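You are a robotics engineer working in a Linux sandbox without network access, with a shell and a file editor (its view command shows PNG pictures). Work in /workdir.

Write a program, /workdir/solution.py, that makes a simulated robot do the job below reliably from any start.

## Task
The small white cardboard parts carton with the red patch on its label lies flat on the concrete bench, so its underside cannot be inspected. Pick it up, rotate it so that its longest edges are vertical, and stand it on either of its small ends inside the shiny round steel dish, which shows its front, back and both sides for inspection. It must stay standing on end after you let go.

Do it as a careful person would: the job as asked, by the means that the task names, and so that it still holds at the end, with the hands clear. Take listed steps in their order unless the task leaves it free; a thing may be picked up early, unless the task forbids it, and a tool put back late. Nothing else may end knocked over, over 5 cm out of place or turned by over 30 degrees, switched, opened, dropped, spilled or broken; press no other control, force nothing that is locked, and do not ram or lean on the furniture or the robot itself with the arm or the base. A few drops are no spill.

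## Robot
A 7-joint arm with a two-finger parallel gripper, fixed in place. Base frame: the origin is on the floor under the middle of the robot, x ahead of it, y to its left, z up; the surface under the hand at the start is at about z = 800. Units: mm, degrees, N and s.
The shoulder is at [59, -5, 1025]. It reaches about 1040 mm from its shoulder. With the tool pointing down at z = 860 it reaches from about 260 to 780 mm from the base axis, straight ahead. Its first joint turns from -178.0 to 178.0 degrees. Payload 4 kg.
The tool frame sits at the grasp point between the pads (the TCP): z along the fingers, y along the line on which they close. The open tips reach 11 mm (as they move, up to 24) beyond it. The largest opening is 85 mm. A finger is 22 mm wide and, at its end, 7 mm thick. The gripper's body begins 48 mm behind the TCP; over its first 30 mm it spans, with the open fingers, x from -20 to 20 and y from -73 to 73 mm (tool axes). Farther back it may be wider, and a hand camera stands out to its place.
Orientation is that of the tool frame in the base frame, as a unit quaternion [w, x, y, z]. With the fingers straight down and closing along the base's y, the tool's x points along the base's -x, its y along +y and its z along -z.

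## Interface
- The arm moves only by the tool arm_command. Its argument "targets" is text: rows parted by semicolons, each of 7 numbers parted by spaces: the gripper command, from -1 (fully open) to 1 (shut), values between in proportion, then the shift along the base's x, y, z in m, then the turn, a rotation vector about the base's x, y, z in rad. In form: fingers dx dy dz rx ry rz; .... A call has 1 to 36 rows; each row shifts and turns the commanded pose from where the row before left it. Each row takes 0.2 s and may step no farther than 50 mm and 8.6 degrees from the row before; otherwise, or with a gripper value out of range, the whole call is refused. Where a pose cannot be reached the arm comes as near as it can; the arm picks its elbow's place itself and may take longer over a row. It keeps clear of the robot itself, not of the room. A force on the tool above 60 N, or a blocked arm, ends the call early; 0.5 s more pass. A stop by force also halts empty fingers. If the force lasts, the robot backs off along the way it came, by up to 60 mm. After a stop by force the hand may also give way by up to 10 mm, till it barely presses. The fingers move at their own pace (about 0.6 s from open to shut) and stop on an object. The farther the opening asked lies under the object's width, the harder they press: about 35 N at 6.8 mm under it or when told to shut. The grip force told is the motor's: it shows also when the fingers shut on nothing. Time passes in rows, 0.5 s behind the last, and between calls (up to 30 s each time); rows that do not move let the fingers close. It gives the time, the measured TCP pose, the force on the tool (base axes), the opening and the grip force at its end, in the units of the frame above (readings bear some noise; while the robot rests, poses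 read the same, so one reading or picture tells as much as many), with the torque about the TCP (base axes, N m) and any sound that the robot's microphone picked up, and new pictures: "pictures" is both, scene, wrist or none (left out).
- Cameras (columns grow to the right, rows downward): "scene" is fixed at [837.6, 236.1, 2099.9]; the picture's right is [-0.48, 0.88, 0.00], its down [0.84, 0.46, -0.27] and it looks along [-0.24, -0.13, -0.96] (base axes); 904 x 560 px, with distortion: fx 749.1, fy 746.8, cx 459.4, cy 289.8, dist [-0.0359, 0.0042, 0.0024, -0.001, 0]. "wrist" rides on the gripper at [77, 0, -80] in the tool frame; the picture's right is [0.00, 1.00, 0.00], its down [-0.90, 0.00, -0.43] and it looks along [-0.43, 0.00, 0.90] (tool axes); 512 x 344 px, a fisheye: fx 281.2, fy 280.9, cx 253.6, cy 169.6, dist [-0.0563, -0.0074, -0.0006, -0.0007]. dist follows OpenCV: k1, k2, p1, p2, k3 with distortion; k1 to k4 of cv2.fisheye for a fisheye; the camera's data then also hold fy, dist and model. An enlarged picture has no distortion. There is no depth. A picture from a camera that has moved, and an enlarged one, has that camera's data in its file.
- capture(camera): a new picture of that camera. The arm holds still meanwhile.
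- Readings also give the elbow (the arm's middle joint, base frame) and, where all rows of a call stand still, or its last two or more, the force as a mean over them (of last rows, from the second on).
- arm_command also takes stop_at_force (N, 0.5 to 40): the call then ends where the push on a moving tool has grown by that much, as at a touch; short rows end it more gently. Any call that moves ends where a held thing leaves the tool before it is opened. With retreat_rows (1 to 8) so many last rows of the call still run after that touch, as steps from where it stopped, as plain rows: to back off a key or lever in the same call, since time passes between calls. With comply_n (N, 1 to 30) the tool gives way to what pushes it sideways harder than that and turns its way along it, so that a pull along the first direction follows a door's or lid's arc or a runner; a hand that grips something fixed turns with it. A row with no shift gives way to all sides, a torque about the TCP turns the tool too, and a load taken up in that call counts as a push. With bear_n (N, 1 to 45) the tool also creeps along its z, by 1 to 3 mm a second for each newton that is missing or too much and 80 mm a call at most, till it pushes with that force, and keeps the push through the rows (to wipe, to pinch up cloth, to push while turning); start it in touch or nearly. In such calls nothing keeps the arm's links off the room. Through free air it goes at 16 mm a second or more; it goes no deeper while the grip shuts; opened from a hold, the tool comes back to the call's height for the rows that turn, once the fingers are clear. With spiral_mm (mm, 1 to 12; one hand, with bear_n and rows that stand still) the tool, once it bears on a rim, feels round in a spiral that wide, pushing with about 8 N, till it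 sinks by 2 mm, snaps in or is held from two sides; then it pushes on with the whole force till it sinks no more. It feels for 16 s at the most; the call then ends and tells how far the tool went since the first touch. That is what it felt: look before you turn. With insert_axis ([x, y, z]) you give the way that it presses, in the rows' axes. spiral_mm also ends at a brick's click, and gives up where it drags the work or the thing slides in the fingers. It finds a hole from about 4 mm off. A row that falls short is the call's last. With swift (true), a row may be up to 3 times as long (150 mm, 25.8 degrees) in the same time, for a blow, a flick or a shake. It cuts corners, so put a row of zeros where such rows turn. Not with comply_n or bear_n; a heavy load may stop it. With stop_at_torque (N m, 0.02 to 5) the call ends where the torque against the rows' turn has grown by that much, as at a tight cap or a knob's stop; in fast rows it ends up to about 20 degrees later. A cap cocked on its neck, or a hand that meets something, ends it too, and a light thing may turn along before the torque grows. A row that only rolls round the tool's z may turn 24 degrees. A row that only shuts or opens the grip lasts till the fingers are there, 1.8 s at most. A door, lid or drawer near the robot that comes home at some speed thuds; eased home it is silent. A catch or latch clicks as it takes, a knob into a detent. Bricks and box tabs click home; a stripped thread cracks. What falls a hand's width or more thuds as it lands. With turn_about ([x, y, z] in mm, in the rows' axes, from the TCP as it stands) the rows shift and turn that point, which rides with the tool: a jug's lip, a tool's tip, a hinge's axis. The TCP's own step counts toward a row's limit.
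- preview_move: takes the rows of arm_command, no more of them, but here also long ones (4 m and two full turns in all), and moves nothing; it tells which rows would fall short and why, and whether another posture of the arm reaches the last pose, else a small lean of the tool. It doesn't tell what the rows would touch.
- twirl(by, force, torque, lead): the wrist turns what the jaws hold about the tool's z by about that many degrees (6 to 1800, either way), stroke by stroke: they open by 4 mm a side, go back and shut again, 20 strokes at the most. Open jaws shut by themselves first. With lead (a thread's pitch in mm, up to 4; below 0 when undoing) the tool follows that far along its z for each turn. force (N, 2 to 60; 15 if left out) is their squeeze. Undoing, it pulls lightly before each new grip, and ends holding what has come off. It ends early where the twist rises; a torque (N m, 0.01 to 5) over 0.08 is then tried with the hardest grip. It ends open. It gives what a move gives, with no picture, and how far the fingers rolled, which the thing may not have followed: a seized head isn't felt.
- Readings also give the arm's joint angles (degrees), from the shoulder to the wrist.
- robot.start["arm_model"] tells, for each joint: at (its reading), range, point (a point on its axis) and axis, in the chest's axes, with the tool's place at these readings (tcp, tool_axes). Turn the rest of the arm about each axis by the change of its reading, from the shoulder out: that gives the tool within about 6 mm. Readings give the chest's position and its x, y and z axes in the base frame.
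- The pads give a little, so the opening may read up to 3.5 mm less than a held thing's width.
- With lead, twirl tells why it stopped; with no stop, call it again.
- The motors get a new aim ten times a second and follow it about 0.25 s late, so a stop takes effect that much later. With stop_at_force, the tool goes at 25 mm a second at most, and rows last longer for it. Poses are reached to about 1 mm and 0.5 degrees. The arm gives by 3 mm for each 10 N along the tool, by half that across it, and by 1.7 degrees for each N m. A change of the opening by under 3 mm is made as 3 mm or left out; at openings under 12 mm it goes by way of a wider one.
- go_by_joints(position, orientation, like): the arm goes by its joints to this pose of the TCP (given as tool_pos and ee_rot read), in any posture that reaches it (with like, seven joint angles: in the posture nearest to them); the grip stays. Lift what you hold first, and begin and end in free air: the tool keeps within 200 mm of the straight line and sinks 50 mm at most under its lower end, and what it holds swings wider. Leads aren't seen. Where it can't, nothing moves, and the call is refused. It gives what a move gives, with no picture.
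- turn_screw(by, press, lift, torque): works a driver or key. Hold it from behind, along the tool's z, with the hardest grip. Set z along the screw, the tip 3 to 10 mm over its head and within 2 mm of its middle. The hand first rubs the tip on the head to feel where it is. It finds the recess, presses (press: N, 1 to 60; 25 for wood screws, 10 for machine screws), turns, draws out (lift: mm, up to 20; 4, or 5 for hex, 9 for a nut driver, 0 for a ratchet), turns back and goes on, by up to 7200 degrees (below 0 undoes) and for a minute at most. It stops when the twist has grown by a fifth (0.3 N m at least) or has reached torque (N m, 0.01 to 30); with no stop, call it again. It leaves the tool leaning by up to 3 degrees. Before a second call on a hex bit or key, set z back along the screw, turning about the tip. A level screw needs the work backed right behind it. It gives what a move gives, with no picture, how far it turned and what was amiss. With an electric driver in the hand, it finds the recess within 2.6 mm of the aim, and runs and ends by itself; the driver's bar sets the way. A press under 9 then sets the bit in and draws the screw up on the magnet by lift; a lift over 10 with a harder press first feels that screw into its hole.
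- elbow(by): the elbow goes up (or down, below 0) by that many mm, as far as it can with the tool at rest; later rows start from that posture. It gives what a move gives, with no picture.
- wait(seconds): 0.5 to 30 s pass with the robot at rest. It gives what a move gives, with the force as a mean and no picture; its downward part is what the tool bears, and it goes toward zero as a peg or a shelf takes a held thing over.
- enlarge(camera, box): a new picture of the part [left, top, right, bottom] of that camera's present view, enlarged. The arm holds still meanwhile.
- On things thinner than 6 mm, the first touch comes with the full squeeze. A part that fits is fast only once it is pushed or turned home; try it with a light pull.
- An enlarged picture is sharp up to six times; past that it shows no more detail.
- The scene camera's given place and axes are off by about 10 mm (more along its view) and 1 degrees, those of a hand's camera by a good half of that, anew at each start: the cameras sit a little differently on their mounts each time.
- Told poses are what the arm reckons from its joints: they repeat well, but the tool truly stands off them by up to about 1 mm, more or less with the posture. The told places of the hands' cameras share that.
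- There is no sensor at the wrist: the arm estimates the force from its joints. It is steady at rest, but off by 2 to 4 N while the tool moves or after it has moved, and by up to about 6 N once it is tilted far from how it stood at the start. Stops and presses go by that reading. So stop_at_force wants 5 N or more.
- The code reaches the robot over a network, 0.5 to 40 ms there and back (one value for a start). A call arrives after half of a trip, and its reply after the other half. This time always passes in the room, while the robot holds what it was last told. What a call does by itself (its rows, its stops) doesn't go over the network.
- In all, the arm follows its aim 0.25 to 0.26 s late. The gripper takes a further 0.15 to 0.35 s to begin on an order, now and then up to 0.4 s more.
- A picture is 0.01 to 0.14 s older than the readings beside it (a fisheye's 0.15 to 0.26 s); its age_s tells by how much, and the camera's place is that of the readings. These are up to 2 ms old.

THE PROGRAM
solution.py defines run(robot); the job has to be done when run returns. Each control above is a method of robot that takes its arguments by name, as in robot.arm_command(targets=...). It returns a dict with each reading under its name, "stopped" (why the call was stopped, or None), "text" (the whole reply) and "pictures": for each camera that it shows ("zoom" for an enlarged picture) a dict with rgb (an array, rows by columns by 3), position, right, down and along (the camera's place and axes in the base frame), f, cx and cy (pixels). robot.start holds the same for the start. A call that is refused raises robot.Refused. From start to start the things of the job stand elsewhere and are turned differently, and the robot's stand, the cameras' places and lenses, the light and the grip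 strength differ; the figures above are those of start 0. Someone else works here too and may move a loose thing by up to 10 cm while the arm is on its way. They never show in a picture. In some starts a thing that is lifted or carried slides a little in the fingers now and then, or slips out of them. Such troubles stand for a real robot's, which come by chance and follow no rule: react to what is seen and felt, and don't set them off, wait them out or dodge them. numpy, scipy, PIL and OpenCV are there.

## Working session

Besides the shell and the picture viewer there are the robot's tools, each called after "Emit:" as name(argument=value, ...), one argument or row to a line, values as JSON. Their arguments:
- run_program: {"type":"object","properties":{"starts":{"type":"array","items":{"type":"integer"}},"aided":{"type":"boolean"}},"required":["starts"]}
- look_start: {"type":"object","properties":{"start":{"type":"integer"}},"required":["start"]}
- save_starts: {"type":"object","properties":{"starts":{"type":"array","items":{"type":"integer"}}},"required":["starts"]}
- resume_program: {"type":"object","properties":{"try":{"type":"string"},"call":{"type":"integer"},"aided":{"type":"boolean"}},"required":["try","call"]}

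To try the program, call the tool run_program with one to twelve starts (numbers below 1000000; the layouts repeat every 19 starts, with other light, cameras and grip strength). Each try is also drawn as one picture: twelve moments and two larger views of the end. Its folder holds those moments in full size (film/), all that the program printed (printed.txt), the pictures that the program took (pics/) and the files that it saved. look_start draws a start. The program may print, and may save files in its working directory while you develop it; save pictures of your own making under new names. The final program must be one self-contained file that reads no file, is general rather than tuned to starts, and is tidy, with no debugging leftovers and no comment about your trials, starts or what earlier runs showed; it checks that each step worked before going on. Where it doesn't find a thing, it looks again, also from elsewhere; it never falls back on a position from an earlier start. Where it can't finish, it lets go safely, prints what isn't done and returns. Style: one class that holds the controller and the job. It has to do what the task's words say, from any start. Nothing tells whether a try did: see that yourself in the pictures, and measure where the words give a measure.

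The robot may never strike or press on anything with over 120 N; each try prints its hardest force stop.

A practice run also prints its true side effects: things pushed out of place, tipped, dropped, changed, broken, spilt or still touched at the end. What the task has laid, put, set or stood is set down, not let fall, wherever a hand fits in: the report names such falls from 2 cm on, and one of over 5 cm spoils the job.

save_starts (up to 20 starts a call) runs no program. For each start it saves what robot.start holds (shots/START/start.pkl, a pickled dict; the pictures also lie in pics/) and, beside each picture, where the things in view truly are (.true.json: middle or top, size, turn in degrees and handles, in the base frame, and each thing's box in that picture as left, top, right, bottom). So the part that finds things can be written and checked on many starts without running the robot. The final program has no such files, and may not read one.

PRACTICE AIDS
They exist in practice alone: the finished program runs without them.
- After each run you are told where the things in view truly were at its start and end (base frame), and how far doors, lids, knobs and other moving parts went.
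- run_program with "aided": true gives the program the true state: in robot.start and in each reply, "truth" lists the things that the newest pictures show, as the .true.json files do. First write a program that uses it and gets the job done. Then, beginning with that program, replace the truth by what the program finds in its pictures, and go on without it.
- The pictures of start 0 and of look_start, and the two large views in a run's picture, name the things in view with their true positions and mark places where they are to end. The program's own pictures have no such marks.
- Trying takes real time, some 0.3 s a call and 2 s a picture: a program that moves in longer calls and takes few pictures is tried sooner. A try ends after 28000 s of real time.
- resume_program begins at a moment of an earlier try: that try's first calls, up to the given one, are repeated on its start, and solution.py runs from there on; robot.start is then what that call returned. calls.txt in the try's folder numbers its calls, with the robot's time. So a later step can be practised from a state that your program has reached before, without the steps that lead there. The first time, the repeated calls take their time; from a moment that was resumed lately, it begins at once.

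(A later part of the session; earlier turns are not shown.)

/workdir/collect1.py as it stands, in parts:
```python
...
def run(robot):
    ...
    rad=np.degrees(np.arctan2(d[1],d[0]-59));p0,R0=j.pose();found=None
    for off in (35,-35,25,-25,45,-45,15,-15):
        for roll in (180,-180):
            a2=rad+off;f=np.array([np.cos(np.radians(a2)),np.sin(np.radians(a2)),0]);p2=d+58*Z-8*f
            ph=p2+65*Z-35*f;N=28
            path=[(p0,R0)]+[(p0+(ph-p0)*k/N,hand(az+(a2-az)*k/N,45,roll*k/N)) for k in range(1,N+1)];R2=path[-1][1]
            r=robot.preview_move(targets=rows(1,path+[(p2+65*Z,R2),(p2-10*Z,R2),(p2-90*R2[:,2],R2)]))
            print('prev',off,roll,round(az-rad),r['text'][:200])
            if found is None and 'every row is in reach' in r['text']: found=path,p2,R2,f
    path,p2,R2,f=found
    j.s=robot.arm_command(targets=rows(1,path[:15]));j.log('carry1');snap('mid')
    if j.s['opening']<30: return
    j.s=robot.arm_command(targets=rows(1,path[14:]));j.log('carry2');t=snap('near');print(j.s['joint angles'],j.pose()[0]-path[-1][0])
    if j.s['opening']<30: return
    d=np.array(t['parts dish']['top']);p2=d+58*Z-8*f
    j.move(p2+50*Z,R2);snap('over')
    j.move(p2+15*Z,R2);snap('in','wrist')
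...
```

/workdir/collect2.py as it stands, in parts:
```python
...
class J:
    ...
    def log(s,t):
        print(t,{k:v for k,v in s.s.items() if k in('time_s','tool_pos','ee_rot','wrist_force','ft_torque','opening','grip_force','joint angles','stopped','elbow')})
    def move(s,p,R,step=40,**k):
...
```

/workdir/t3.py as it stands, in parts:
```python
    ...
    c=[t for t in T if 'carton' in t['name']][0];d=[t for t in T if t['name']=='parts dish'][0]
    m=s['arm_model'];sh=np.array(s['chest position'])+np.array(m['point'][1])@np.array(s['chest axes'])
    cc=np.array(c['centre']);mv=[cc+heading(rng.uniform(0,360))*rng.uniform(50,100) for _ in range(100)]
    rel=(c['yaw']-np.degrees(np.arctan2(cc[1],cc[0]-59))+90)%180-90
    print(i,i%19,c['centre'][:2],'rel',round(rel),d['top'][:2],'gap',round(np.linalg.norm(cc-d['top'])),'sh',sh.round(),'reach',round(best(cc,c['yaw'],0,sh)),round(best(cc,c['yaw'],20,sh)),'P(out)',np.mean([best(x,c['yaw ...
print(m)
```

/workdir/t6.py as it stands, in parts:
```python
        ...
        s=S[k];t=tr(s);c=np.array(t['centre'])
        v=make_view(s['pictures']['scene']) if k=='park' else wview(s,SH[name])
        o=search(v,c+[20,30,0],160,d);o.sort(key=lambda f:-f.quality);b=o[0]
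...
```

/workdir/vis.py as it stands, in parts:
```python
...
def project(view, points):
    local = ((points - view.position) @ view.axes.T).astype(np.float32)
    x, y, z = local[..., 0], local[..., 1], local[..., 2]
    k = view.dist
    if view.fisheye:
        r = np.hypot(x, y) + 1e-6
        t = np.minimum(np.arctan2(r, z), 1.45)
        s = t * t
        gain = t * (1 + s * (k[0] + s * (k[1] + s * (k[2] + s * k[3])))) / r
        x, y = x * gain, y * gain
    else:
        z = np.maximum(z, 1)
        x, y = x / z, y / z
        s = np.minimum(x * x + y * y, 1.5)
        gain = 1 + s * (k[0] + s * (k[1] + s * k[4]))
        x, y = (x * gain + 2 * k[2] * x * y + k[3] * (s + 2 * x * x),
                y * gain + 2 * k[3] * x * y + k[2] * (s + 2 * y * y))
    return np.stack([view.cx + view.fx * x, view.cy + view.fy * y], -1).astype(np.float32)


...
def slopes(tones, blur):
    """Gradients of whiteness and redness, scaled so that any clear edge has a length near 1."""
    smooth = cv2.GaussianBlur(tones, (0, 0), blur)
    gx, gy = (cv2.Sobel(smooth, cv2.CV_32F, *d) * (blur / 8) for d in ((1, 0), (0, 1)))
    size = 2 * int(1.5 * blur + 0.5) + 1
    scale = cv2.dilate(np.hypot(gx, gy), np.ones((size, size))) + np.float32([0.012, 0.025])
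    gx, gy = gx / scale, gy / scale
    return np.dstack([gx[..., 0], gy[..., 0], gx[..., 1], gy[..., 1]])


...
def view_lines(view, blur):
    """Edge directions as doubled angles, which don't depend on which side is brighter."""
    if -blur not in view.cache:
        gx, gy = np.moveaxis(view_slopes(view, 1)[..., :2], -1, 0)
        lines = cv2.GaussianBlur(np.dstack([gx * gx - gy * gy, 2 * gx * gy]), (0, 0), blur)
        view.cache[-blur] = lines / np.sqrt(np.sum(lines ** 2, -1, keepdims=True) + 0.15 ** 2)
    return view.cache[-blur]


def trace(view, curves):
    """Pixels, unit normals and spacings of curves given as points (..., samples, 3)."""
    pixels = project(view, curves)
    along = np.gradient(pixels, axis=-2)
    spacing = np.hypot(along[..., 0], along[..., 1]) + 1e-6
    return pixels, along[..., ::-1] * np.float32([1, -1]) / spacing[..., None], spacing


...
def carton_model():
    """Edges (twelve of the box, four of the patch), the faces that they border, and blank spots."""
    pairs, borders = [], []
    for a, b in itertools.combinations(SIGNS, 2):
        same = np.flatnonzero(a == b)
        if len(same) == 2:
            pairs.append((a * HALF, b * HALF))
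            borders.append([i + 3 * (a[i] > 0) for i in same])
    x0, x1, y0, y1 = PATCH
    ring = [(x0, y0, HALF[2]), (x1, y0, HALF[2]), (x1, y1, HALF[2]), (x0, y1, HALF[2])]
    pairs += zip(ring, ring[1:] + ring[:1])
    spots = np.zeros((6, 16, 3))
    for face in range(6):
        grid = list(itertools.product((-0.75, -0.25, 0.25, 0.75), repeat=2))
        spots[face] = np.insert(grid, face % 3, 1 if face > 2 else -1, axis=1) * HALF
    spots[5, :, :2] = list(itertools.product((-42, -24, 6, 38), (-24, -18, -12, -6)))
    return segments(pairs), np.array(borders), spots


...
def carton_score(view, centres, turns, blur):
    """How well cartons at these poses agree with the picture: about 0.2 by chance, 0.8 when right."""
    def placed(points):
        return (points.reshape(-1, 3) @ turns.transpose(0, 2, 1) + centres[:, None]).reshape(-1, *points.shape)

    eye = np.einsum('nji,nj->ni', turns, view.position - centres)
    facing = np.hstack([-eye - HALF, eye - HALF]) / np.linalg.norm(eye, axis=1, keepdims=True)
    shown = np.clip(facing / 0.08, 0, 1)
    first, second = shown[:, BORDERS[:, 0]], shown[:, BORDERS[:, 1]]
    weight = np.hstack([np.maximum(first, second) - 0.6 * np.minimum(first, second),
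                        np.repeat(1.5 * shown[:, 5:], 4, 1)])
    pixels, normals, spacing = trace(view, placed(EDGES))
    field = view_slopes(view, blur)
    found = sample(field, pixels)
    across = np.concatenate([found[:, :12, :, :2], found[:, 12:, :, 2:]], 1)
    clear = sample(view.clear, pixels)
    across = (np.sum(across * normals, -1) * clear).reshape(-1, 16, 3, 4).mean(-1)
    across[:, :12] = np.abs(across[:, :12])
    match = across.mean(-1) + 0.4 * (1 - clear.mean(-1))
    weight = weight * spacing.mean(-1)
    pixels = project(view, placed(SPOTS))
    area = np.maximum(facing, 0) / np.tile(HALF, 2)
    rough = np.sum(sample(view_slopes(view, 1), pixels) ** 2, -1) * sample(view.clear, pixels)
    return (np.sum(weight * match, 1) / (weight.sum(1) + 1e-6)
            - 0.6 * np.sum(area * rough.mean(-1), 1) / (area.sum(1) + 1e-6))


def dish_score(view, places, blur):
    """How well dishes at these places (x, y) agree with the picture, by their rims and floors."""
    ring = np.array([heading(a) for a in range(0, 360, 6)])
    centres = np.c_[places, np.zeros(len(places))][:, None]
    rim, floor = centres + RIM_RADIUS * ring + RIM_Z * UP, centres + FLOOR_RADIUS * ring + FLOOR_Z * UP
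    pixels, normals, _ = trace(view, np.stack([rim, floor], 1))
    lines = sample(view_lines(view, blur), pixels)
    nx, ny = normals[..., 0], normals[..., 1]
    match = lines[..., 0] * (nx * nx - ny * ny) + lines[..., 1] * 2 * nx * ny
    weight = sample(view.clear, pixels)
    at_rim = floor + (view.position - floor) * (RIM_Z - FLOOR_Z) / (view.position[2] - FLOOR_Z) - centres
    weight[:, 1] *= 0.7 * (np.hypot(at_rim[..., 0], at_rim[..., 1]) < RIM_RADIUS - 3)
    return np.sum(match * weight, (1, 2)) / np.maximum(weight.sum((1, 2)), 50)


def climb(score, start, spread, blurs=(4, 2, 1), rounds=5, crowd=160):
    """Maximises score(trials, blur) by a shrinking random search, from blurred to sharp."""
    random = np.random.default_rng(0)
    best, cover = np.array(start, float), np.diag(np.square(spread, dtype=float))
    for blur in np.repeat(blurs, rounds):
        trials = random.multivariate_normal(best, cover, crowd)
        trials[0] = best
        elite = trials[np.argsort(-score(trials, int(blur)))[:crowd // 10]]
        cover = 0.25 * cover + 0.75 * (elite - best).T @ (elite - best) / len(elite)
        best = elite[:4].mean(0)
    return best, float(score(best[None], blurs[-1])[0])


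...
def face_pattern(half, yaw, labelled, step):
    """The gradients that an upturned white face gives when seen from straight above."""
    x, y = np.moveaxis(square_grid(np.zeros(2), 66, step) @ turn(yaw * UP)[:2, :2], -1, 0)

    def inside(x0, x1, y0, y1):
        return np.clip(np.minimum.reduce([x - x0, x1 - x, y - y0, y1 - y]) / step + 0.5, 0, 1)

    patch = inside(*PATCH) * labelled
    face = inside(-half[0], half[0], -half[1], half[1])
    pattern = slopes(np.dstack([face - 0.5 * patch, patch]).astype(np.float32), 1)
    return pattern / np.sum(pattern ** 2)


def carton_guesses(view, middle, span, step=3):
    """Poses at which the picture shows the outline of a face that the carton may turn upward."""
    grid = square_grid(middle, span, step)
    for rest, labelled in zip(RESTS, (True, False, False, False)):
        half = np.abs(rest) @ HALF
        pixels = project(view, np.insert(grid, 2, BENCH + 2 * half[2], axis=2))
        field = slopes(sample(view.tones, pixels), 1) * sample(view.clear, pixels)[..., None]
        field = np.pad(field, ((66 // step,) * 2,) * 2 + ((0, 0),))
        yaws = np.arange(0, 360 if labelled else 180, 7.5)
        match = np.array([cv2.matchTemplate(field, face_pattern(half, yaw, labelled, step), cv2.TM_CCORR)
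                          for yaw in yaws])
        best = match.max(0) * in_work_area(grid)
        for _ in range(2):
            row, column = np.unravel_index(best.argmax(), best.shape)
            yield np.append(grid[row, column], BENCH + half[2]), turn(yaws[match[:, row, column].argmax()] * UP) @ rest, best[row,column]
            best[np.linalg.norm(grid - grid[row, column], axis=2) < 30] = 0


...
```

View /workdir/pics/m.png

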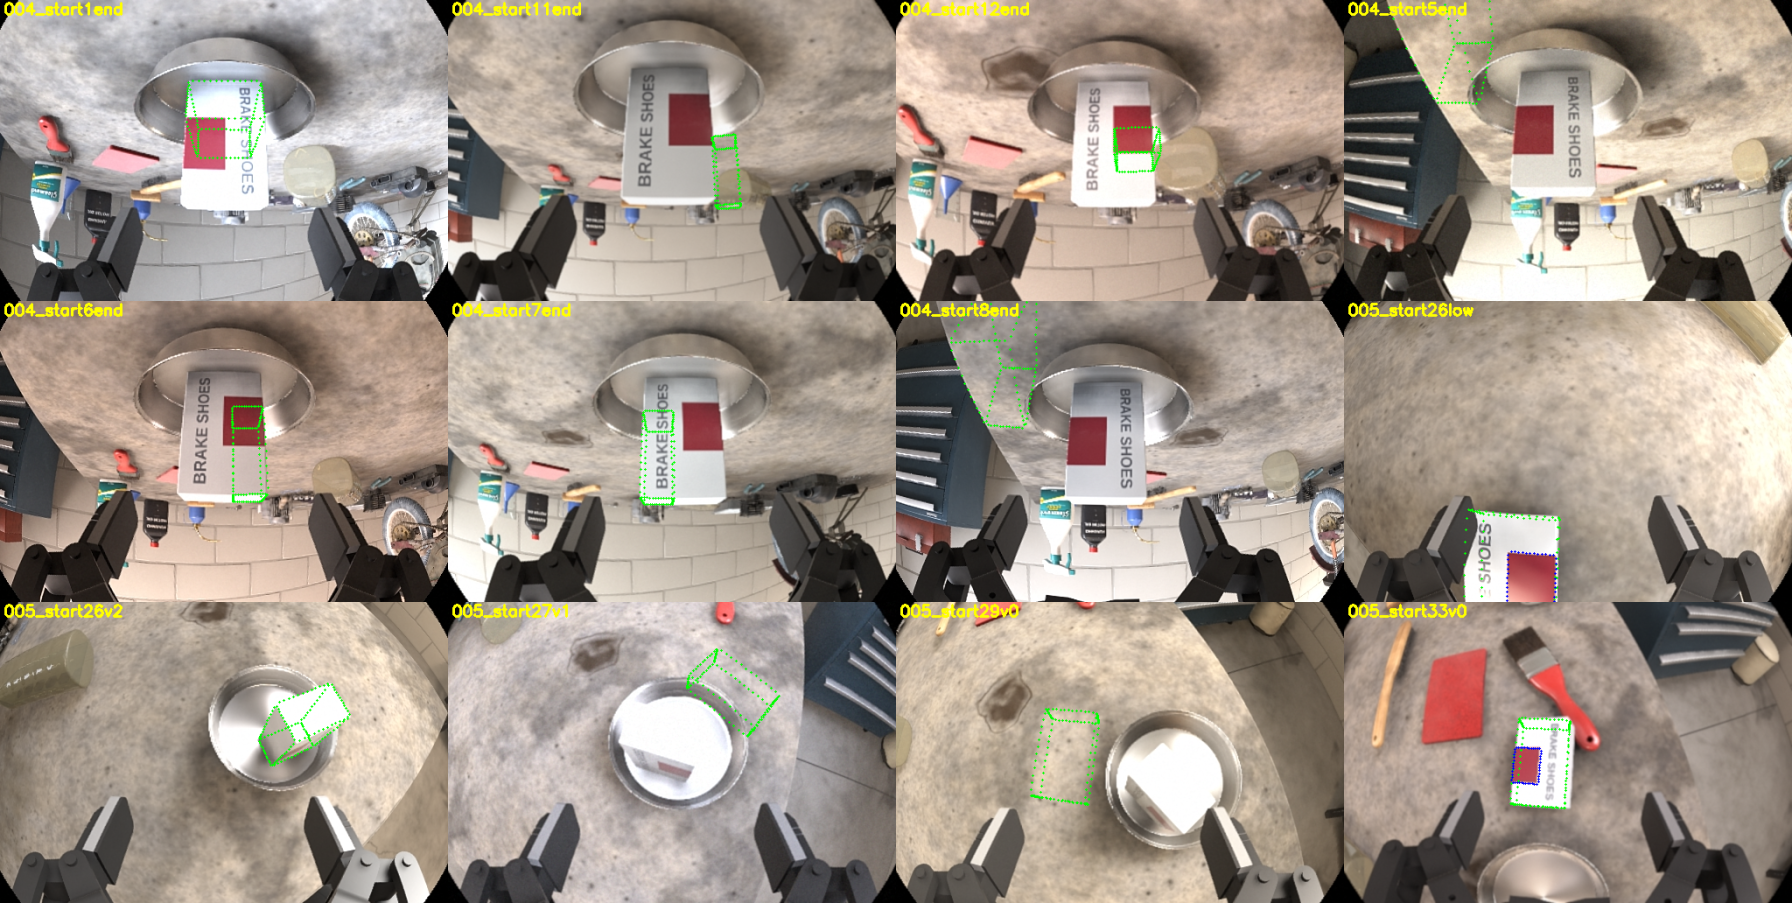

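```bash
cd /workdir; cat > main.py <<'E'
"""Picks up the parts carton and stands it on a small end in the steel dish.

The carton is gripped at a slant to its long axis, so that the hand is clear of the bench both
while the carton lies and while it stands. Things are found by fitting their edges to pictures.
Lengths are in mm and angles in degrees; the columns of an "axes" matrix are a body's own axes.
"""
import itertools
from types import SimpleNamespace

import cv2
import numpy as np
from scipy.spatial.transform import Rotation

X, Y, UP = np.eye(3)
SIGNS = np.array(list(itertools.product((-1.0, 1.0), repeat=3)))

BENCH = 800.0
WORK_MIDDLE, WORK_SPAN = np.array([700.0, 0.0, BENCH]), 480
HALF = np.array([50.0, 30.0, 17.5])     # the carton's half length, width and thickness
PATCH = (-14.0, 26.0, -30.0, 0.0)       # the red patch on the label: x from, x to, y from, y to
RIM_RADIUS, RIM_Z = 73.0, BENCH + 42
FLOOR_RADIUS, FLOOR_Z = 60.0, BENCH + 14

OPEN, SHUT, FULL_OPENING = -1, 1, 85.0
WRIST_LENGTH = 309.5                    # from the middle of the wrist to the TCP
REACH = (280.0, 724.0)                  # from the shoulder to the middle of the wrist
CAMERA_PLACE, CAMERA_AXIS = np.array([77.0, 0, -80]), np.array([-0.43, 0, 0.9])

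CARTON_SEEN, DISH_SEEN = 0.45, 0.5      # least quality of a fit that is believed
HOVER, CLOSE_LOOK, LIFT, OVER_DISH = 160.0, 60.0, 95.0, 45.0
ATTEMPTS = 10


# Geometry

def turn(vector):
    return Rotation.from_rotvec(vector, degrees=True).as_matrix()


def turn_vector(axes):
    return Rotation.from_matrix(axes).as_rotvec(degrees=True)


def unit(vector):
    return vector / (np.linalg.norm(vector) + 1e-9)


def heading(azimuth):
    return turn(azimuth * UP) @ X


def azimuth_of(vector):
    return np.degrees(np.arctan2(vector[1], vector[0]))


def level_distance(a, b):
    return np.linalg.norm((a - b)[..., :2], axis=-1)


def tool_axes(x, z):
    return np.column_stack([x, np.cross(z, x), z])


def pose_gap(a, b):
    """Distance and angle between two poses, each given as (position, axes)."""
    return np.linalg.norm(a[0] - b[0]), np.linalg.norm(turn_vector(a[1] @ b[1].T))


def path(start, end, stride=40.0, long_way=False):
    """Poses on a straight line, along which the tool's z swings evenly and the tool rolls about it."""
    (p0, r0), (p1, r1) = start, end
    normal = np.cross(r0[:, 2], r1[:, 2])
    swing = unit(normal) * np.degrees(np.arctan2(np.linalg.norm(normal), r0[:, 2] @ r1[:, 2]))
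    roll = turn_vector((turn(swing) @ r0).T @ r1)[2]
    if long_way:
        roll -= np.copysign(360, roll)
    count = 1 + int(max(np.linalg.norm(p1 - p0) / stride, np.hypot(np.linalg.norm(swing), roll) / 7.5))
    return [(p0 + t * (p1 - p0), turn(t * swing) @ r0 @ turn(t * roll * UP)) for t in np.linspace(0, 1, count + 1)]


def rows_of(poses, grip):
    steps = [np.r_[grip, (p1 - p0) / 1000, np.radians(turn_vector(r1 @ r0.T))]
             for (p0, r0), (p1, r1) in zip(poses, poses[1:])]
    return ';'.join(' '.join(f'{value:.6f}' for value in step) for step in steps)


def corners(carton):
    return carton.centre + SIGNS * HALF @ carton.axes.T


def hand_boxes(opening):
    """The hand as boxes (low corner, high corner) in the tool frame. The first nine show to its camera."""
    h = opening / 2
    tip = 11 + 57 * (np.sqrt(1 - (h / 57 - 0.087) ** 2) - 0.755)
    finger = [((-11, h, tip - 38), (11, h + 8, tip)),
              ((-11, h + 6, tip - 40), (11, h + 14, tip - 9)),
              ((-19, h + 1, tip - 62), (19, h + 31, tip - 37)),
              ((-20, h - 12, -78), (20, h + 31, tip - 58))]
    boxes = finger + [((a[0], -b[1], a[2]), (b[0], -a[1], b[2])) for a, b in finger]
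    boxes += [((-20, -30, -78), (20, 30, -50)), ((-38, -42, -145), (38, 42, -72)),
              ((-62, -18, -115), (-38, 18, -77)), ((62, -15, -108), (98, 15, -72)),
              ((38, -46, -170), (85, 46, -138)), ((-47, -47, -310), (47, 47, -145))]
    return np.array(boxes, float)


def hand_points(*openings):
    """Points along the edges of the hand's boxes."""
    boxes = np.concatenate([hand_boxes(opening) for opening in openings])
    grid = np.array([p for p in itertools.product(np.linspace(0, 1, 5), repeat=3) if sum(v in (0, 1) for v in p) > 1])
    return (boxes[:, :1] + grid * (boxes[:, 1:] - boxes[:, :1])).reshape(-1, 3)


def clearance(points, dish):
    """The least room between these points and the bench or the dish, when they come from above."""
    radius, z = level_distance(points, dish.centre), points[:, 2]
    inner_wall = np.interp(z, (FLOOR_Z, RIM_Z), (FLOOR_RADIUS, RIM_RADIUS - 3))
    inside = np.minimum(inner_wall - radius, z - FLOOR_Z)
    return np.minimum(z - BENCH, np.maximum.reduce([z - RIM_Z, radius - RIM_RADIUS - 3, inside])).min()


def standing_pose(held, dish, azimuth):
    """The tool pose, facing this azimuth, at which a carton held thus (tool frame) stands in the dish."""
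    down = held.axes[:, 0] * np.sign(held.axes[2, 0])
    ahead = unit(UP - down * down[2])
    axes = tool_axes(heading(azimuth), -UP) @ tool_axes(ahead, down).T
    return dish.centre + HALF[0] * UP - axes @ held.centre, axes


def stands_in(carton, dish):
    return abs(carton.axes[2, 0]) > 0.99 and level_distance(corners(carton), dish.centre).max() < RIM_RADIUS


# Pictures

def make_view(picture, shift=0.0):
    """A camera with its picture as whiteness and redness, and a mask of where the view is clear."""
    rgb = np.log(picture['rgb'].astype(np.float32) + 12)
    view = SimpleNamespace(
        position=picture['position'] + shift, fisheye=picture['model'] == 'fisheye',
        axes=np.array([picture['right'], picture['down'], picture['along']]),
        fx=picture['f'], fy=picture['fy'], cx=picture['cx'], cy=picture['cy'],
        dist=[float(k) for k in picture['dist']],
        tones=np.dstack([rgb.min(2), rgb[..., 0] - rgb[..., 1]]),
        clear=np.zeros(rgb.shape[:2], np.float32), slopes={}, lines={})
    view.clear[2:-2, 2:-2] = 1
    if view.fisheye:
        rows, columns = np.indices(view.clear.shape)
        view.clear[np.hypot(columns - view.cx, rows - view.cy) > 0.96 * view.fx] = 0
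    return view


def project(view, points):
    local = ((points - view.position) @ view.axes.T).astype(np.float32)
    x, y, z = local[..., 0], local[..., 1], local[..., 2]
    k = view.dist
    if view.fisheye:
        r = np.hypot(x, y) + 1e-6
        t = np.minimum(np.arctan2(r, z), 1.45)
        s = t * t
        gain = t * (1 + s * (k[0] + s * (k[1] + s * (k[2] + s * k[3])))) / r
        x, y = x * gain, y * gain
    else:
        z = np.maximum(z, 1)
        x, y = x / z, y / z
        s = np.minimum(x * x + y * y, 1.5)
        gain = 1 + s * (k[0] + s * (k[1] + s * k[4]))
        x, y = (x * gain + 2 * k[2] * x * y + k[3] * (s + 2 * x * x),
                y * gain + 2 * k[3] * x * y + k[2] * (s + 2 * y * y))
    return np.stack([view.cx + view.fx * x, view.cy + view.fy * y], -1).astype(np.float32)


def sample(image, pixels):
    values = cv2.remap(image, pixels.reshape(len(pixels), -1, 2), None, cv2.INTER_LINEAR)
    return values.reshape(pixels.shape[:-1] + image.shape[2:])


def hide(view, points):
    """Marks the part of the picture that the convex body with these corners covers."""
    a, b = np.triu_indices(len(points), 1)
    share = np.linspace(0, 1, 5)[:, None, None]
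    points = (points[a] * share + points[b] * (1 - share)).reshape(-1, 3)
    hull = cv2.convexHull(project(view, points).round().astype(np.int32))
    cv2.fillConvexPoly(view.clear, hull, 0)
    cv2.polylines(view.clear, [hull], True, 0, 6)


def slopes(tones, blur):
    """Gradients of whiteness and redness, scaled so that any clear edge has a length near 1."""
    smooth = cv2.GaussianBlur(tones, (0, 0), blur)
    gx, gy = (cv2.Sobel(smooth, cv2.CV_32F, *d) * (blur / 8) for d in ((1, 0), (0, 1)))
    size = 2 * int(1.5 * blur + 0.5) + 1
    scale = cv2.dilate(np.hypot(gx, gy), np.ones((size, size))) + np.float32([0.012, 0.025])
    gx, gy = gx / scale, gy / scale
    return np.dstack([gx[..., 0], gy[..., 0], gx[..., 1], gy[..., 1]])


def view_slopes(view, blur):
    if blur not in view.slopes:
        view.slopes[blur] = slopes(view.tones, blur)
    return view.slopes[blur]


def view_lines(view, blur):
    """Edge directions as doubled angles, which don't depend on which side is brighter."""
    if blur not in view.lines:
        gx, gy = np.moveaxis(view_slopes(view, 1)[..., :2], -1, 0)
        lines = cv2.GaussianBlur(np.dstack([gx * gx - gy * gy, 2 * gx * gy]), (0, 0), blur)
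        view.lines[blur] = lines / np.sqrt(np.sum(lines ** 2, -1, keepdims=True) + 0.15 ** 2)
    return view.lines[blur]


def trace(view, curves):
    """Pixels, unit normals and spacings of curves given as points (..., samples, 3)."""
    pixels = project(view, curves)
    along = np.gradient(pixels, axis=-2)
    spacing = np.hypot(along[..., 0], along[..., 1]) + 1e-6
    return pixels, along[..., ::-1] * np.float32([1, -1]) / spacing[..., None], spacing


def segments(pairs):
    share = np.linspace(0.06, 0.94, 12)[:, None]
    return np.array([np.array(a) * (1 - share) + np.array(b) * share for a, b in pairs])


def square_grid(middle, span, step):
    offsets = np.arange(-span, span + 1, step)
    return np.dstack(np.meshgrid(offsets, offsets)) + middle[:2]


def in_work_area(places):
    distance = np.hypot(places[..., 0], places[..., 1])
    return (distance > 380) & (distance < 1100)


def in_batches(score, *arrays):
    return np.concatenate([score(*(a[i:i + 2000] for a in arrays)) for i in range(0, len(arrays[0]), 2000)])


def climb(score, start, spread, blurs=(4, 2, 1), crowd=160):
    """Maximises score(trials, blur) by a shrinking random search, from blurred to sharp."""
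    random = np.random.default_rng(0)
    best, cover = np.array(start, float), np.diag(np.square(spread, dtype=float))
    for blur in np.repeat(blurs, 5):
        trials = random.multivariate_normal(best, cover, crowd)
        trials[0] = best
        elite = trials[np.argsort(-score(trials, int(blur)))[:crowd // 10]]
        cover = 0.25 * cover + 0.75 * (elite - best).T @ (elite - best) / len(elite)
        best = elite[:4].mean(0)
    return best, float(score(best[None], blurs[-1])[0])


def camera_shift(view, position, axes):
    """How far the hand camera sits off its told place (tool frame), judged by the open pads' edges."""
    pad = np.array([[(7.7, 42.4, 10.6), (-6.7, 42.4, 10.6)],
                    [(-9.7, 42.4, 6.6), (-9.7, 42.4, -21.4)],
                    [(9.7, 45.1, -21.4), (9.7, 45.1, 9.6)]])
    edges = segments(np.vstack([pad, pad[:, ::-1] * [1, -1, 1]]))

    def score(shifts, blur):
        pixels, normals, _ = trace(view, (edges - shifts[:, None, None]) @ axes.T + position)
        return -np.sum(sample(view_slopes(view, blur), pixels)[..., :2] * normals, -1).mean((1, 2))

    shifts = np.array(list(itertools.product(range(-16, 17, 2), range(-18, 19, 2), range(-24, 25, 3))), float)
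    return climb(score, shifts[score(shifts, 2).argmax()], (1.5, 1.5, 2), blurs=(2, 1))


# Finding the dish

def dish_score(view, places, blur):
    """How well dishes at these places (x, y) agree with the picture, by their rims and floors."""
    ring = turn(np.arange(0, 360, 6)[:, None] * UP) @ X
    centres = np.insert(places, 2, 0, axis=1)[:, None]
    rim, floor = centres + RIM_RADIUS * ring + RIM_Z * UP, centres + FLOOR_RADIUS * ring + FLOOR_Z * UP
    pixels, normals, _ = trace(view, np.stack([rim, floor], 1))
    lines = sample(view_lines(view, blur), pixels)
    nx, ny = normals[..., 0], normals[..., 1]
    match = lines[..., 0] * (nx * nx - ny * ny) + lines[..., 1] * 2 * nx * ny
    weight = sample(view.clear, pixels)
    at_rim = floor + (view.position - floor) * (RIM_Z - FLOOR_Z) / (view.position[2] - FLOOR_Z)
    weight[:, 1] *= 0.7 * (level_distance(at_rim, centres) < RIM_RADIUS - 3)
    return np.sum(match * weight, (1, 2)) / np.maximum(weight.sum((1, 2)), 50)


def find_dish(view, middle, span):
    grid = square_grid(middle, span, 4)
    places = grid[in_work_area(grid)]
    guess = places[in_batches(lambda part: dish_score(view, part, 2), places).argmax()]
    place, quality = climb(lambda trials, blur: dish_score(view, trials, blur), guess, (3, 3), (2, 1), 60)
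    return SimpleNamespace(centre=np.append(place, FLOOR_Z), quality=quality)


# Finding the carton

def carton_model():
    """Edges (twelve of the box, four of the patch), the faces that they border, and blank spots."""
    pairs, borders = [], []
    for a, b in itertools.combinations(SIGNS, 2):
        same = np.flatnonzero(a == b)
        if len(same) == 2:
            pairs.append((a * HALF, b * HALF))
            borders.append([i + 3 * (a[i] > 0) for i in same])
    x0, x1, y0, y1 = PATCH
    ring = [(x0, y0, HALF[2]), (x1, y0, HALF[2]), (x1, y1, HALF[2]), (x0, y1, HALF[2])]
    pairs += zip(ring, ring[1:] + ring[:1])
    grid = list(itertools.product((-0.75, -0.25, 0.25, 0.75), repeat=2))
    spots = np.array([np.insert(grid, face % 3, 1 if face > 2 else -1, axis=1) * HALF for face in range(6)])
    spots[5, :, :2] = list(itertools.product((-42, -24, 6, 38), (-24, -18, -12, -6)))
    return segments(pairs), np.array(borders), spots


EDGES, BORDERS, SPOTS = carton_model()
LABEL_UP, LABEL_DOWN, ON_SIDE, ON_END = np.eye(3), turn(180 * X), turn(90 * X), turn(90 * Y)
FLIPS = np.array([np.eye(3), turn(180 * X), turn(180 * Y), turn(180 * UP)])
SLIDING = np.diag([5.0, 5, 0, 0, 0, 4])[[0, 1, 5]]
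LEANING = np.diag([6.0, 6, 0, 12, 12, 5])[[0, 1, 3, 4, 5]]


def carton_score(view, centres, turns, blur):
    """How well cartons at these poses agree with the picture: about 0.25 by chance, 0.7 when right."""
    def placed(points):
        return (points.reshape(-1, 3) @ turns.transpose(0, 2, 1) + centres[:, None]).reshape(-1, *points.shape)

    eye = np.einsum('nji,nj->ni', turns, view.position - centres)
    facing = np.hstack([-eye - HALF, eye - HALF]) / np.linalg.norm(eye, axis=1, keepdims=True)
    shown = np.clip(facing / 0.08, 0, 1)
    first, second = shown[:, BORDERS[:, 0]], shown[:, BORDERS[:, 1]]
    weight = np.hstack([np.maximum(first, second) - 0.6 * np.minimum(first, second),
                        np.repeat(1.5 * shown[:, 5:], 4, 1)])
    pixels, normals, spacing = trace(view, placed(EDGES))
    found, clear = sample(view_slopes(view, blur), pixels), sample(view.clear, pixels)
    across = np.concatenate([found[:, :12, :, :2], found[:, 12:, :, 2:]], 1)
    across = (np.sum(across * normals, -1) * clear).reshape(-1, 16, 3, 4).mean(-1)
    across[:, :12] = np.abs(across[:, :12])
    match = across.mean(-1) + 0.4 * (1 - clear.mean(-1))
    weight = weight * spacing.mean(-1)
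    pixels = project(view, placed(SPOTS))
    area = np.maximum(facing, 0) / np.tile(HALF, 2)
    rough = np.sum(sample(view_slopes(view, 1), pixels) ** 2, -1) * sample(view.clear, pixels)
    return (np.sum(weight * match, 1) / (weight.sum(1) + 1e-6)
            - 0.6 * np.sum(area * rough.mean(-1), 1) / (area.sum(1) + 1e-6))


def resting_centres(places, turns, dish):
    """Centres of cartons at these places whose lowest corners rest on the bench or in the dish."""
    support = np.where(level_distance(places[:, :2], dish.centre[:2]) < RIM_RADIUS, FLOOR_Z, BENCH)
    return np.column_stack([places[:, :2], support + np.abs(turns[:, 2]) @ HALF])


def fit_carton(view, carton, freedom, dish=None, **effort):
    """Refines a pose. Each row of freedom is a likely shift and turn; given the dish, the carton rests."""
    def poses(trials):
        change = trials @ freedom
        centres, turns = carton.centre + change[:, :3], turn(change[:, 3:]) @ carton.axes
        return centres if dish is None else resting_centres(centres, turns, dish), turns

    def score(trials, blur):
        return carton_score(view, *poses(trials), blur) - 0.002 * np.sum(trials ** 2, 1)

    best, quality = climb(score, np.zeros(len(freedom)), np.ones(len(freedom)), **effort)
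    centres, turns = poses(best[None])
    return SimpleNamespace(centre=centres[0], axes=turns[0], quality=quality)


def face_pattern(half, yaw, labelled, step):
    """The gradients that an upturned white face gives when seen from straight above."""
    x, y = np.moveaxis(square_grid(np.zeros(2), 22 * step, step) @ turn(yaw * UP)[:2, :2], -1, 0)

    def inside(x0, x1, y0, y1):
        return np.clip(np.minimum.reduce([x - x0, x1 - x, y - y0, y1 - y]) / step + 0.5, 0, 1)

    patch = inside(*PATCH) * labelled
    face = inside(-half[0], half[0], -half[1], half[1])
    return slopes(np.dstack([face - 0.5 * patch, patch]).astype(np.float32), 1)


def outline_guesses(view, middle, span, step=3):
    """Poses at which the picture shows the outline of a face that the carton may turn upward."""
    grid = square_grid(middle, span, step)
    for rest in (LABEL_UP, LABEL_DOWN, ON_SIDE, ON_END):
        half, labelled = np.abs(rest) @ HALF, rest is LABEL_UP
        pixels = project(view, np.insert(grid, 2, BENCH + 2 * half[2], axis=2))
        field = slopes(sample(view.tones, pixels), 1) * sample(view.clear, pixels)[..., None]
        field = np.pad(field, ((22, 22), (22, 22), (0, 0)))
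        yaws = np.arange(0, 360 if labelled else 180, 7.5)
        match = np.array([cv2.matchTemplate(field, face_pattern(half, yaw, labelled, step), cv2.TM_CCORR)
                          for yaw in yaws])
        best = match.max(0) * in_work_area(grid)
        for _ in range(2):
            row, column = np.unravel_index(best.argmax(), best.shape)
            yaw = yaws[match[:, row, column].argmax()]
            yield SimpleNamespace(centre=np.append(grid[row, column], BENCH), axes=turn(yaw * UP) @ rest)
            best[level_distance(grid, grid[row, column]) < 30] = 0


def dish_guesses(view, dish):
    """The likeliest poses standing or leaning in the dish, whose bright floor may hide a top face."""
    grid = square_grid(dish.centre, 56, 7)
    places = grid[level_distance(grid, dish.centre[:2]) < 58]
    slopes_of_rest = [turn(pitch * Y) @ rest for pitch in (12, 30) for rest in (LABEL_UP, LABEL_DOWN, ON_SIDE)]
    for rest in [ON_END] + slopes_of_rest:
        turns = np.repeat(turn(np.arange(0, 360, 10)[:, None] * UP) @ rest, len(places), 0)
        centres = resting_centres(np.tile(places, (36, 1)), turns, dish)
        best = in_batches(lambda c, t: carton_score(view, c, t, 3), centres, turns).argmax()
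        yield SimpleNamespace(centre=centres[best], axes=turns[best])


def best_flip(view, carton):
    """The same box with its label on the side that suits the picture best."""
    scores = carton_score(view, np.tile(carton.centre, (4, 1)), carton.axes @ FLIPS, 1)
    return SimpleNamespace(centre=carton.centre, axes=carton.axes @ FLIPS[scores.argmax()], quality=scores.max())


def find_carton(view, middle, span, dish):
    """The carton's best pose in this area: square on a face, unless a leaning pose fits clearly better."""
    def ranked(guesses, freedom, **effort):
        fits = [best_flip(view, fit_carton(view, guess, freedom, dish, **effort)) for guess in guesses]
        return sorted(fits, key=lambda fit: -fit.quality)

    fits = ranked(outline_guesses(view, middle, span), SLIDING, blurs=(2, 1), crowd=60)
    best = fit_carton(view, fits[0], SLIDING, dish, blurs=(2, 1))
    if best.quality > 0.68:
        return best
    guesses = fits[:3]
    if level_distance(dish.centre, middle) < span + RIM_RADIUS and (
            best.quality < 0.55 or level_distance(best.centre, dish.centre) < RIM_RADIUS):
        guesses += dish_guesses(view, dish)
    leaning = ranked(ranked(guesses, LEANING)[:2], LEANING / 2)[0]
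    if leaning.quality < best.quality + 0.05:
        return best
    upward = leaning.axes[:, np.abs(leaning.axes[2]).argmax()]
    tilt = np.cross(upward * np.sign(upward[2]), UP)
    if np.linalg.norm(tilt) < 0.12 or abs(leaning.axes[2, 0]) > 0.95:
        leaning.axes = turn(unit(tilt) * np.degrees(np.arcsin(np.linalg.norm(tilt)))) @ leaning.axes
        return fit_carton(view, leaning, SLIDING, dish)
    return leaning


class CartonJob:
    """Holds the robot and does the job. A step that doesn't work raises RuntimeError."""

    def __init__(self, robot):
        self.robot = robot
        self.state = robot.start
        self.setbacks = (RuntimeError, robot.Refused)
        joints = np.array(self.state['arm_model']['point'])
        self.shoulder = self.state['chest position'] + joints[1] @ self.state['chest axes']
        self.grip = OPEN
        self.camera_shifts = []
        self.dish = None
        self.last_place = None      # where the carton was last seen or felt
        self.pick_pose = None       # the tool's pose when it took the carton
        self.held = None            # the held carton, in the tool frame
        self.set_in_dish = False

    # Moving

    def pose(self):
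        w, x, y, z = self.state['ee_rot']
        return np.array(self.state['tool_pos'], float), Rotation.from_quat([x, y, z, w]).as_matrix()

    def wrist_offset(self, position, axes):
        return position - WRIST_LENGTH * axes[:, 2] - self.shoulder

    def within_reach(self, position, axes):
        """The pose, shifted level toward or away from the shoulder as far as the arm needs."""
        offset = self.wrist_offset(position, axes)
        distance = np.clip(np.linalg.norm(offset), REACH[0] + 50, REACH[1] - 20)
        level = offset * [1, 1, 0]
        return position + unit(level) * np.sqrt(max(distance ** 2 - offset[2] ** 2, 0)) - level, axes

    def reach_cost(self, position, axes):
        distance = np.linalg.norm(self.wrist_offset(position, axes))
        if not REACH[0] < distance < REACH[1]:
            return np.inf
        return 0.5 * max(0, REACH[0] + 60 - distance, distance - REACH[1] + 40)

    def can_follow(self, poses):
        stride = len(poses) // 35 + 1
        reply = self.robot.preview_move(targets=rows_of(poses[:-1:stride] + poses[-1:], self.grip))
        return 'every row is in reach' in reply['text']

    def follow(self, poses, **options):
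        """Goes through the poses; returns why the arm stopped early, or None."""
        for first in range(0, len(poses) - 1, 36):
            self.state = self.robot.arm_command(targets=rows_of(poses[first:first + 37], self.grip), **options)
            self.check_hold()
            if self.state['stopped']:
                break
        return self.state['stopped']

    def check_arrival(self, goal):
        distance, angle = pose_gap(self.pose(), goal)
        if distance > 8 or angle > 4:
            raise RuntimeError(f'the arm fell {distance:.0f} mm short ({self.state["stopped"]})')

    def move(self, position, axes, **options):
        self.follow(path(self.pose(), (position, axes)), **options)
        self.check_arrival((position, axes))

    def swing_to(self, position, axes):
        """Goes by the joints, to a posture with the elbow up."""
        x, y, z, w = Rotation.from_matrix(axes).as_quat().tolist()
        like = [-float(azimuth_of(self.wrist_offset(position, axes))), 50, 0, 90, 0, 20, 0]
        self.state = self.robot.go_by_joints(position=position.tolist(), orientation=[w, x, y, z], like=like)
        self.check_hold()
        self.check_arrival((position, axes))

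    def travel(self, position, axes):
        """Takes the hand to a pose high in free air."""
        self.rise(min(position[2], BENCH + 185))
        goal = (position, axes)
        if pose_gap(self.pose(), goal)[1] < 30 and self.can_follow(path(self.pose(), goal)):
            self.move(*goal)
        else:
            self.swing_to(*goal)

    def rise(self, height):
        position, axes = self.pose()
        if position[2] < height - 10:
            clear = (position + min(CLOSE_LOOK, height - position[2]) * UP, axes)
            top = self.within_reach(np.append(position[:2], height), axes)
            self.follow(path(self.pose(), clear) + path(clear, top)[1:])

    def set_grip(self, grip):
        self.grip = grip
        self.state = self.robot.arm_command(targets=f'{grip} 0 0 0 0 0 0')

    def check_hold(self):
        if self.held and (abs(self.state['opening'] - self.held.width) > 6 or self.state['grip_force'] < 3):
            self.held = None
            self.last_place = self.pose()[0]
            raise RuntimeError('the carton is not in the fingers')

    # Looking

    def picture(self, camera):
        self.state = self.robot.arm_command(targets=f'{self.grip} 0 0 0 0 0 0', pictures=camera)
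        self.check_hold()
        return self.state['pictures'][camera]

    def scene_view(self):
        return make_view(self.picture('scene'))

    def wrist_view(self):
        """A view from the hand camera, whose place is corrected by the pads, with the fingers masked."""
        picture = self.picture('wrist')
        position, axes = self.pose()
        if self.state['opening'] > FULL_OPENING - 2:
            shift, quality = camera_shift(make_view(picture), position, axes)
            if quality > 0.7:
                self.camera_shifts.append(shift)
        view = make_view(picture, axes @ np.median(self.camera_shifts or [np.zeros(3)], axis=0))
        for low, high in hand_boxes(self.state['opening'])[:9]:
            hide(view, position + (low + high + SIGNS * (high - low)) / 2 @ axes.T)
        return view

    def viewpoint(self, target, axes, height):
        """A pose at this height from which the hand camera looks at the target."""
        along = axes @ CAMERA_AXIS
        camera = target + along * (height + axes[2] @ CAMERA_PLACE - target[2]) / along[2]
        return self.within_reach(camera - axes @ CAMERA_PLACE, axes)

    def views(self, likely_place):
        """Yields ever more views, each with the area to search: from here first, then from elsewhere."""
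        spots = [distance * heading(azimuth) for distance in (650, 820) for azimuth in (0, 28, -28)]
        if likely_place is not None:
            yield self.wrist_view(), likely_place, 200
            spots = [likely_place, likely_place + 130 * np.cross(UP, heading(azimuth_of(likely_place)))] + spots
        yield self.scene_view(), WORK_MIDDLE, WORK_SPAN
        for spot in spots:
            spot = np.append(spot[:2], BENCH)
            axes = turn(azimuth_of(spot) * UP) @ turn(145 * Y) @ turn(180 * UP)
            try:
                self.travel(*self.viewpoint(spot, axes, BENCH + 220))
            except self.robot.Refused:
                continue
            yield self.wrist_view(), spot, 250
            yield self.scene_view(), WORK_MIDDLE, WORK_SPAN

    def locate_dish(self):
        for view, middle, span in self.views(self.dish and self.dish.centre):
            dish = find_dish(view, middle, span)
            if dish.quality > DISH_SEEN:
                self.dish = dish
                return
        raise RuntimeError('the dish was not found')

    def refresh_dish(self, view, span=150):
        dish = find_dish(view, self.dish.centre, span)
        if dish.quality > DISH_SEEN:
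            self.dish = dish
        return dish.quality > DISH_SEEN

    def see_carton(self, view, middle, span):
        if view.fisheye:
            self.refresh_dish(view)
        carton = find_carton(view, middle, span, self.dish)
        return carton if carton.quality > CARTON_SEEN else None

    def see_held(self, view):
        """Measures how the carton sits in the fingers, and masks it in the view."""
        position, axes = self.pose()
        x, y, z = axes.T
        freedom = np.array([np.r_[4 * x, 0, 0, 0], np.r_[4 * z, 0, 0, 0], np.r_[y, 0, 0, 0], np.r_[0, 0, 0, 3 * y]])
        carton = SimpleNamespace(centre=position + axes @ self.held.centre, axes=axes @ self.held.axes)
        fit = fit_carton(view, carton, freedom, blurs=(8, 4, 2, 1))
        if fit.quality > CARTON_SEEN:
            carton = fit
            self.held.centre, self.held.axes = (fit.centre - position) @ axes, axes.T @ fit.axes
        hide(view, corners(carton))

    # Picking up

    def grasps(self, carton):
        """Slanted grips that have room here and at the dish, best first, in the carton's own frame."""
        options = []
        outward = heading(azimuth_of(carton.centre - self.shoulder))
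        for across, end, side, slant, camera in itertools.product(
                (1, 2), (1, -1), (1, -1), (25, 32, 39, 45, 50, 55, 62), (1, -1)):
            foot, face = end * X, side * np.eye(3)[3 - across]
            cos, sin = np.cos(np.radians(slant)), np.sin(np.radians(slant))
            relative = tool_axes(camera * (sin * foot + cos * face), cos * foot - sin * face)
            square = carton.axes @ relative
            if square[2, 2] > -0.55 or square[2, 0] < -0.3 or abs(square[2, 1]) > 0.5:
                continue
            width = 2 * HALF[across]
            hand = hand_points(FULL_OPENING, width)
            least_back = max(HALF[0] * cos + HALF[3 - across] * sin - 36, 0)
            for back, along in itertools.product((0, 4, 8), (0, 12, 24)):
                offset = -(least_back + back) * relative[:, 2] - along * foot
                held = SimpleNamespace(centre=-offset @ relative, axes=relative.T, width=width)
                position, axes = standing_pose(held, self.dish, 0)
                if clearance(position + hand @ axes.T, self.dish) < 10:
                    continue
                position = carton.centre + carton.axes @ offset
                for skew in (0, 10, -10, 20, -20):
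                    axes = turn(skew * UP) @ square
                    points = position + hand @ axes.T
                    room = clearance(points, self.dish)
                    margin = clearance(points + 10 * UP, self.dish)
                    cost = (abs(slant - 45) + 2 * abs(skew) + 1.5 * back + along + 3 * max(0, 12 - margin)
                            + 5 * across - 25 * outward @ axes[:, 2] + self.reach_cost(position, axes))
                    if room > 2 and cost < np.inf:
                        options.append(SimpleNamespace(offset=offset, axes=carton.axes.T @ axes, held=held, cost=cost))
        return sorted(options, key=lambda grasp: grasp.cost)

    @staticmethod
    def grasp_pose(carton, grasp, above=0.0):
        return carton.centre + carton.axes @ grasp.offset + above * UP, carton.axes @ grasp.axes

    def hover_pose(self, carton, grasp):
        position, axes = self.grasp_pose(carton, grasp, HOVER)
        return self.viewpoint(carton.centre, axes, position[2])

    def hover_over(self, carton):
        """Goes to look at the carton from above the best grip that the arm reaches."""
        tried = []
        for grasp in self.grasps(carton):
            hover = self.hover_pose(carton, grasp)
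            if len(tried) < 8 and all(pose_gap(hover, pose)[1] > 9 for pose in tried):
                tried.append(hover)
                try:
                    return self.travel(*hover)
                except self.robot.Refused:
                    continue
        self.look_down_at(carton.centre)

    def choose_grasp(self, carton):
        """The best grip that the hand can go down to from where it is, or None."""
        here = self.pose()
        grasps = self.grasps(carton)
        if not grasps:
            raise RuntimeError('there is no room or reach to grip the carton')
        near = [grasp for grasp in grasps if pose_gap(here, self.grasp_pose(carton, grasp))[1] < 30]
        for grasp in near[:12]:
            low = self.grasp_pose(carton, grasp, CLOSE_LOOK)
            if self.can_follow(path(here, low) + path(low, self.grasp_pose(carton, grasp))[1:]):
                return grasp
        return None

    def confirm(self, carton, least_quality):
        """The carton's refined pose, or None if it is no longer there."""
        fit = fit_carton(self.wrist_view(), carton, SLIDING / 2, self.dish)
        distance, angle = pose_gap((fit.centre, fit.axes), (carton.centre, carton.axes))
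        return fit if fit.quality > least_quality and distance < 9 and angle < 7 else None

    def lower_around(self, carton, grasp):
        """Brings the open fingers down beside the carton; False if it isn't there any more."""
        self.move(*self.grasp_pose(carton, grasp, CLOSE_LOOK))
        carton = self.confirm(carton, max(0.4, carton.quality - 0.25))
        if carton is None:
            return False
        self.move(*self.grasp_pose(carton, grasp, CLOSE_LOOK - 10))
        self.move(*self.grasp_pose(carton, grasp), stop_at_force=10)
        return self.confirm(carton, 0.35) is not None

    def reach_for(self, carton):
        """Gets the fingers around the carton, following it if it is moved. Returns the grip, or None."""
        for _ in range(6):
            self.hover_over(carton)
            expected, carton = carton, self.see_carton(self.wrist_view(), carton.centre, 170)
            if carton is None:
                return None
            self.last_place = carton.centre
            if level_distance(carton.centre, expected.centre) < 50:
                grasp = self.choose_grasp(carton)
                if grasp and self.lower_around(carton, grasp):
                    return grasp
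        raise RuntimeError('the fingers could not be brought around the carton')

    def pick_up(self, grasp):
        self.set_in_dish = False
        self.pick_pose = position, axes = self.pose()
        self.set_grip(SHUT)
        self.held = grasp.held
        self.check_hold()
        self.rise(max(position[2] + OVER_DISH, BENCH + 25 + LIFT))
        self.see_held(self.wrist_view())

    # Standing it in the dish

    def over_dish(self, azimuth, above, short=0.0):
        position, axes = standing_pose(self.held, self.dish, azimuth)
        return position + above * UP - short * heading(azimuth), axes

    def carry_path(self, goal, long_way):
        """A path that keeps the hand and the carton over the dish's rim, and bows in when far out."""
        poses = path(self.pose(), goal, 30, long_way)
        body = np.vstack([corners(self.held), hand_points(self.held.width)])
        middle = (poses[0][0] + goal[0]) / 2 * [1, 1, 0]
        bow = unit(middle) * np.clip(np.linalg.norm(middle) - 700, 0, min(60, level_distance(poses[0][0], goal[0]) / 4))
        for t, (position, axes) in zip(np.linspace(0, 1, len(poses))[1:], poses[1:]):
            position -= 4 * t * (1 - t) * bow
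            position[2] = max(position[2], RIM_Z + 15 - (body @ axes[2]).min())
        return poses

    def carry_to_dish(self):
        """Turns the carton upright on the way to just before the dish. Returns the hand's azimuth."""
        outward = azimuth_of(self.dish.centre - self.shoulder)
        azimuths = [outward + offset for offset in (25, -25, 35, -35, 10, -10, 50, -50, 70, -70)]
        azimuths.sort(key=lambda azimuth: self.reach_cost(*self.over_dish(azimuth, 0, 35))
                      + self.reach_cost(*self.over_dish(azimuth, 0)))
        for azimuth, long_way in itertools.product(azimuths, (False, True)):
            goal = self.over_dish(azimuth, OVER_DISH, 35)
            poses = self.carry_path(goal, long_way)
            if len(poses) < 40 and self.can_follow(poses + path(goal, self.over_dish(azimuth, -10))[1:]):
                self.follow(poses)
                self.check_arrival(goal)
                return azimuth
        self.rise(BENCH + 240)
        self.swing_to(*self.over_dish(azimuths[0], 170, 35))
        self.move(*self.over_dish(azimuths[0], OVER_DISH, 35))
        return azimuths[0]

    def sight_dish(self, azimuth):
        """Finds the dish past the held carton, backing away for a better view if need be."""
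        for short, above in ((0, 0), (90, 65), (160, 100)):
            if short:
                self.move(*self.within_reach(*self.over_dish(azimuth, above, short)))
            view = self.wrist_view()
            self.see_held(view)
            if self.refresh_dish(view):
                return
        raise RuntimeError('the dish is not where it was')

    def set_down(self, azimuth):
        """Lowers the carton till it touches, and checks by the height that this is the dish's floor."""
        for _ in range(5):
            self.sight_dish(azimuth)
            position, axes = self.over_dish(azimuth, OVER_DISH)
            shift = level_distance(position, self.pose()[0])
            self.move(position, axes)
            if shift > 15:
                self.sight_dish(azimuth)
                if level_distance(self.over_dish(azimuth, 0)[0], position) > 15:
                    continue
            aim = self.over_dish(azimuth, OVER_DISH)
            near, under = self.over_dish(azimuth, 10), self.over_dish(azimuth, -12)
            self.move(*aim)
            touched = self.follow(path(aim, near, 5) + path(near, under, 1.5)[1:], stop_at_force=7)
            if touched and abs(self.pose()[0][2] - self.over_dish(azimuth, 0)[0][2]) < 8:
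                return
            self.move(*aim)
        raise RuntimeError('the carton did not come to rest on the floor of the dish')

    def let_go(self):
        """Opens the fingers and backs them away. Returns where the carton was left."""
        position, axes = self.pose()
        carton = SimpleNamespace(centre=position + axes @ self.held.centre, axes=axes @ self.held.axes)
        self.held, self.last_place = None, carton.centre
        self.set_grip(OPEN)
        self.follow(path(self.pose(), (self.pose()[0] - 90 * axes[:, 2], axes), 15))
        return carton

    def left_standing(self, carton):
        view = self.wrist_view()
        carton = fit_carton(view, carton, SLIDING / 2, self.dish)
        hide(view, corners(carton))
        return carton.quality > CARTON_SEEN and self.refresh_dish(view, 20) and stands_in(carton, self.dish)

    # The job

    def attempt(self):
        """One go at the job from wherever the carton is now. True when it is seen standing in the dish."""
        self.locate_dish()
        for view, middle, span in self.views(self.last_place):
            carton = self.see_carton(view, middle, span)
            if carton and self.set_in_dish and view.fisheye and stands_in(carton, self.dish):
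                return True
            grasp = carton and self.reach_for(carton)
            if grasp:
                break
        else:
            raise RuntimeError('the carton was not found')
        self.pick_up(grasp)
        self.set_down(self.carry_to_dish())
        carton = self.let_go()
        self.set_in_dish = True
        return self.left_standing(carton)

    def put_back(self):
        """Sets the held carton down where it was taken, or else under the hand."""
        position, axes = self.pick_pose
        try:
            self.travel(*self.within_reach(position + HOVER * UP, axes))
            self.move(position + OVER_DISH * UP, axes)
        except self.setbacks:
            position, axes = self.pose()
        if self.held:
            self.follow(path(self.pose(), (np.append(position[:2], BENCH), axes), 3), stop_at_force=7)
            self.let_go()

    def clear_hand(self):
        """Leaves the hand empty, open and well above the bench."""
        try:
            if self.held:
                self.put_back()
        except self.setbacks as problem:
            print(f'While setting the carton back: {problem}.')
        self.held = None
        if self.state['opening'] > 20:
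            self.set_grip(OPEN)
        self.rise(BENCH + 200)
        self.set_grip(OPEN)

    def run(self):
        for _ in range(ATTEMPTS):
            try:
                done = self.attempt()
            except self.setbacks as problem:
                print(f'Setback: {problem}.')
                done = False
            self.clear_hand()
            if done:
                print('Done: the carton stands on end in the dish.')
                return
        print('Not done: the carton was not seen standing on end in the dish.')


def run(robot):
    CartonJob(robot).run()
E
```

```text
(no output)
```

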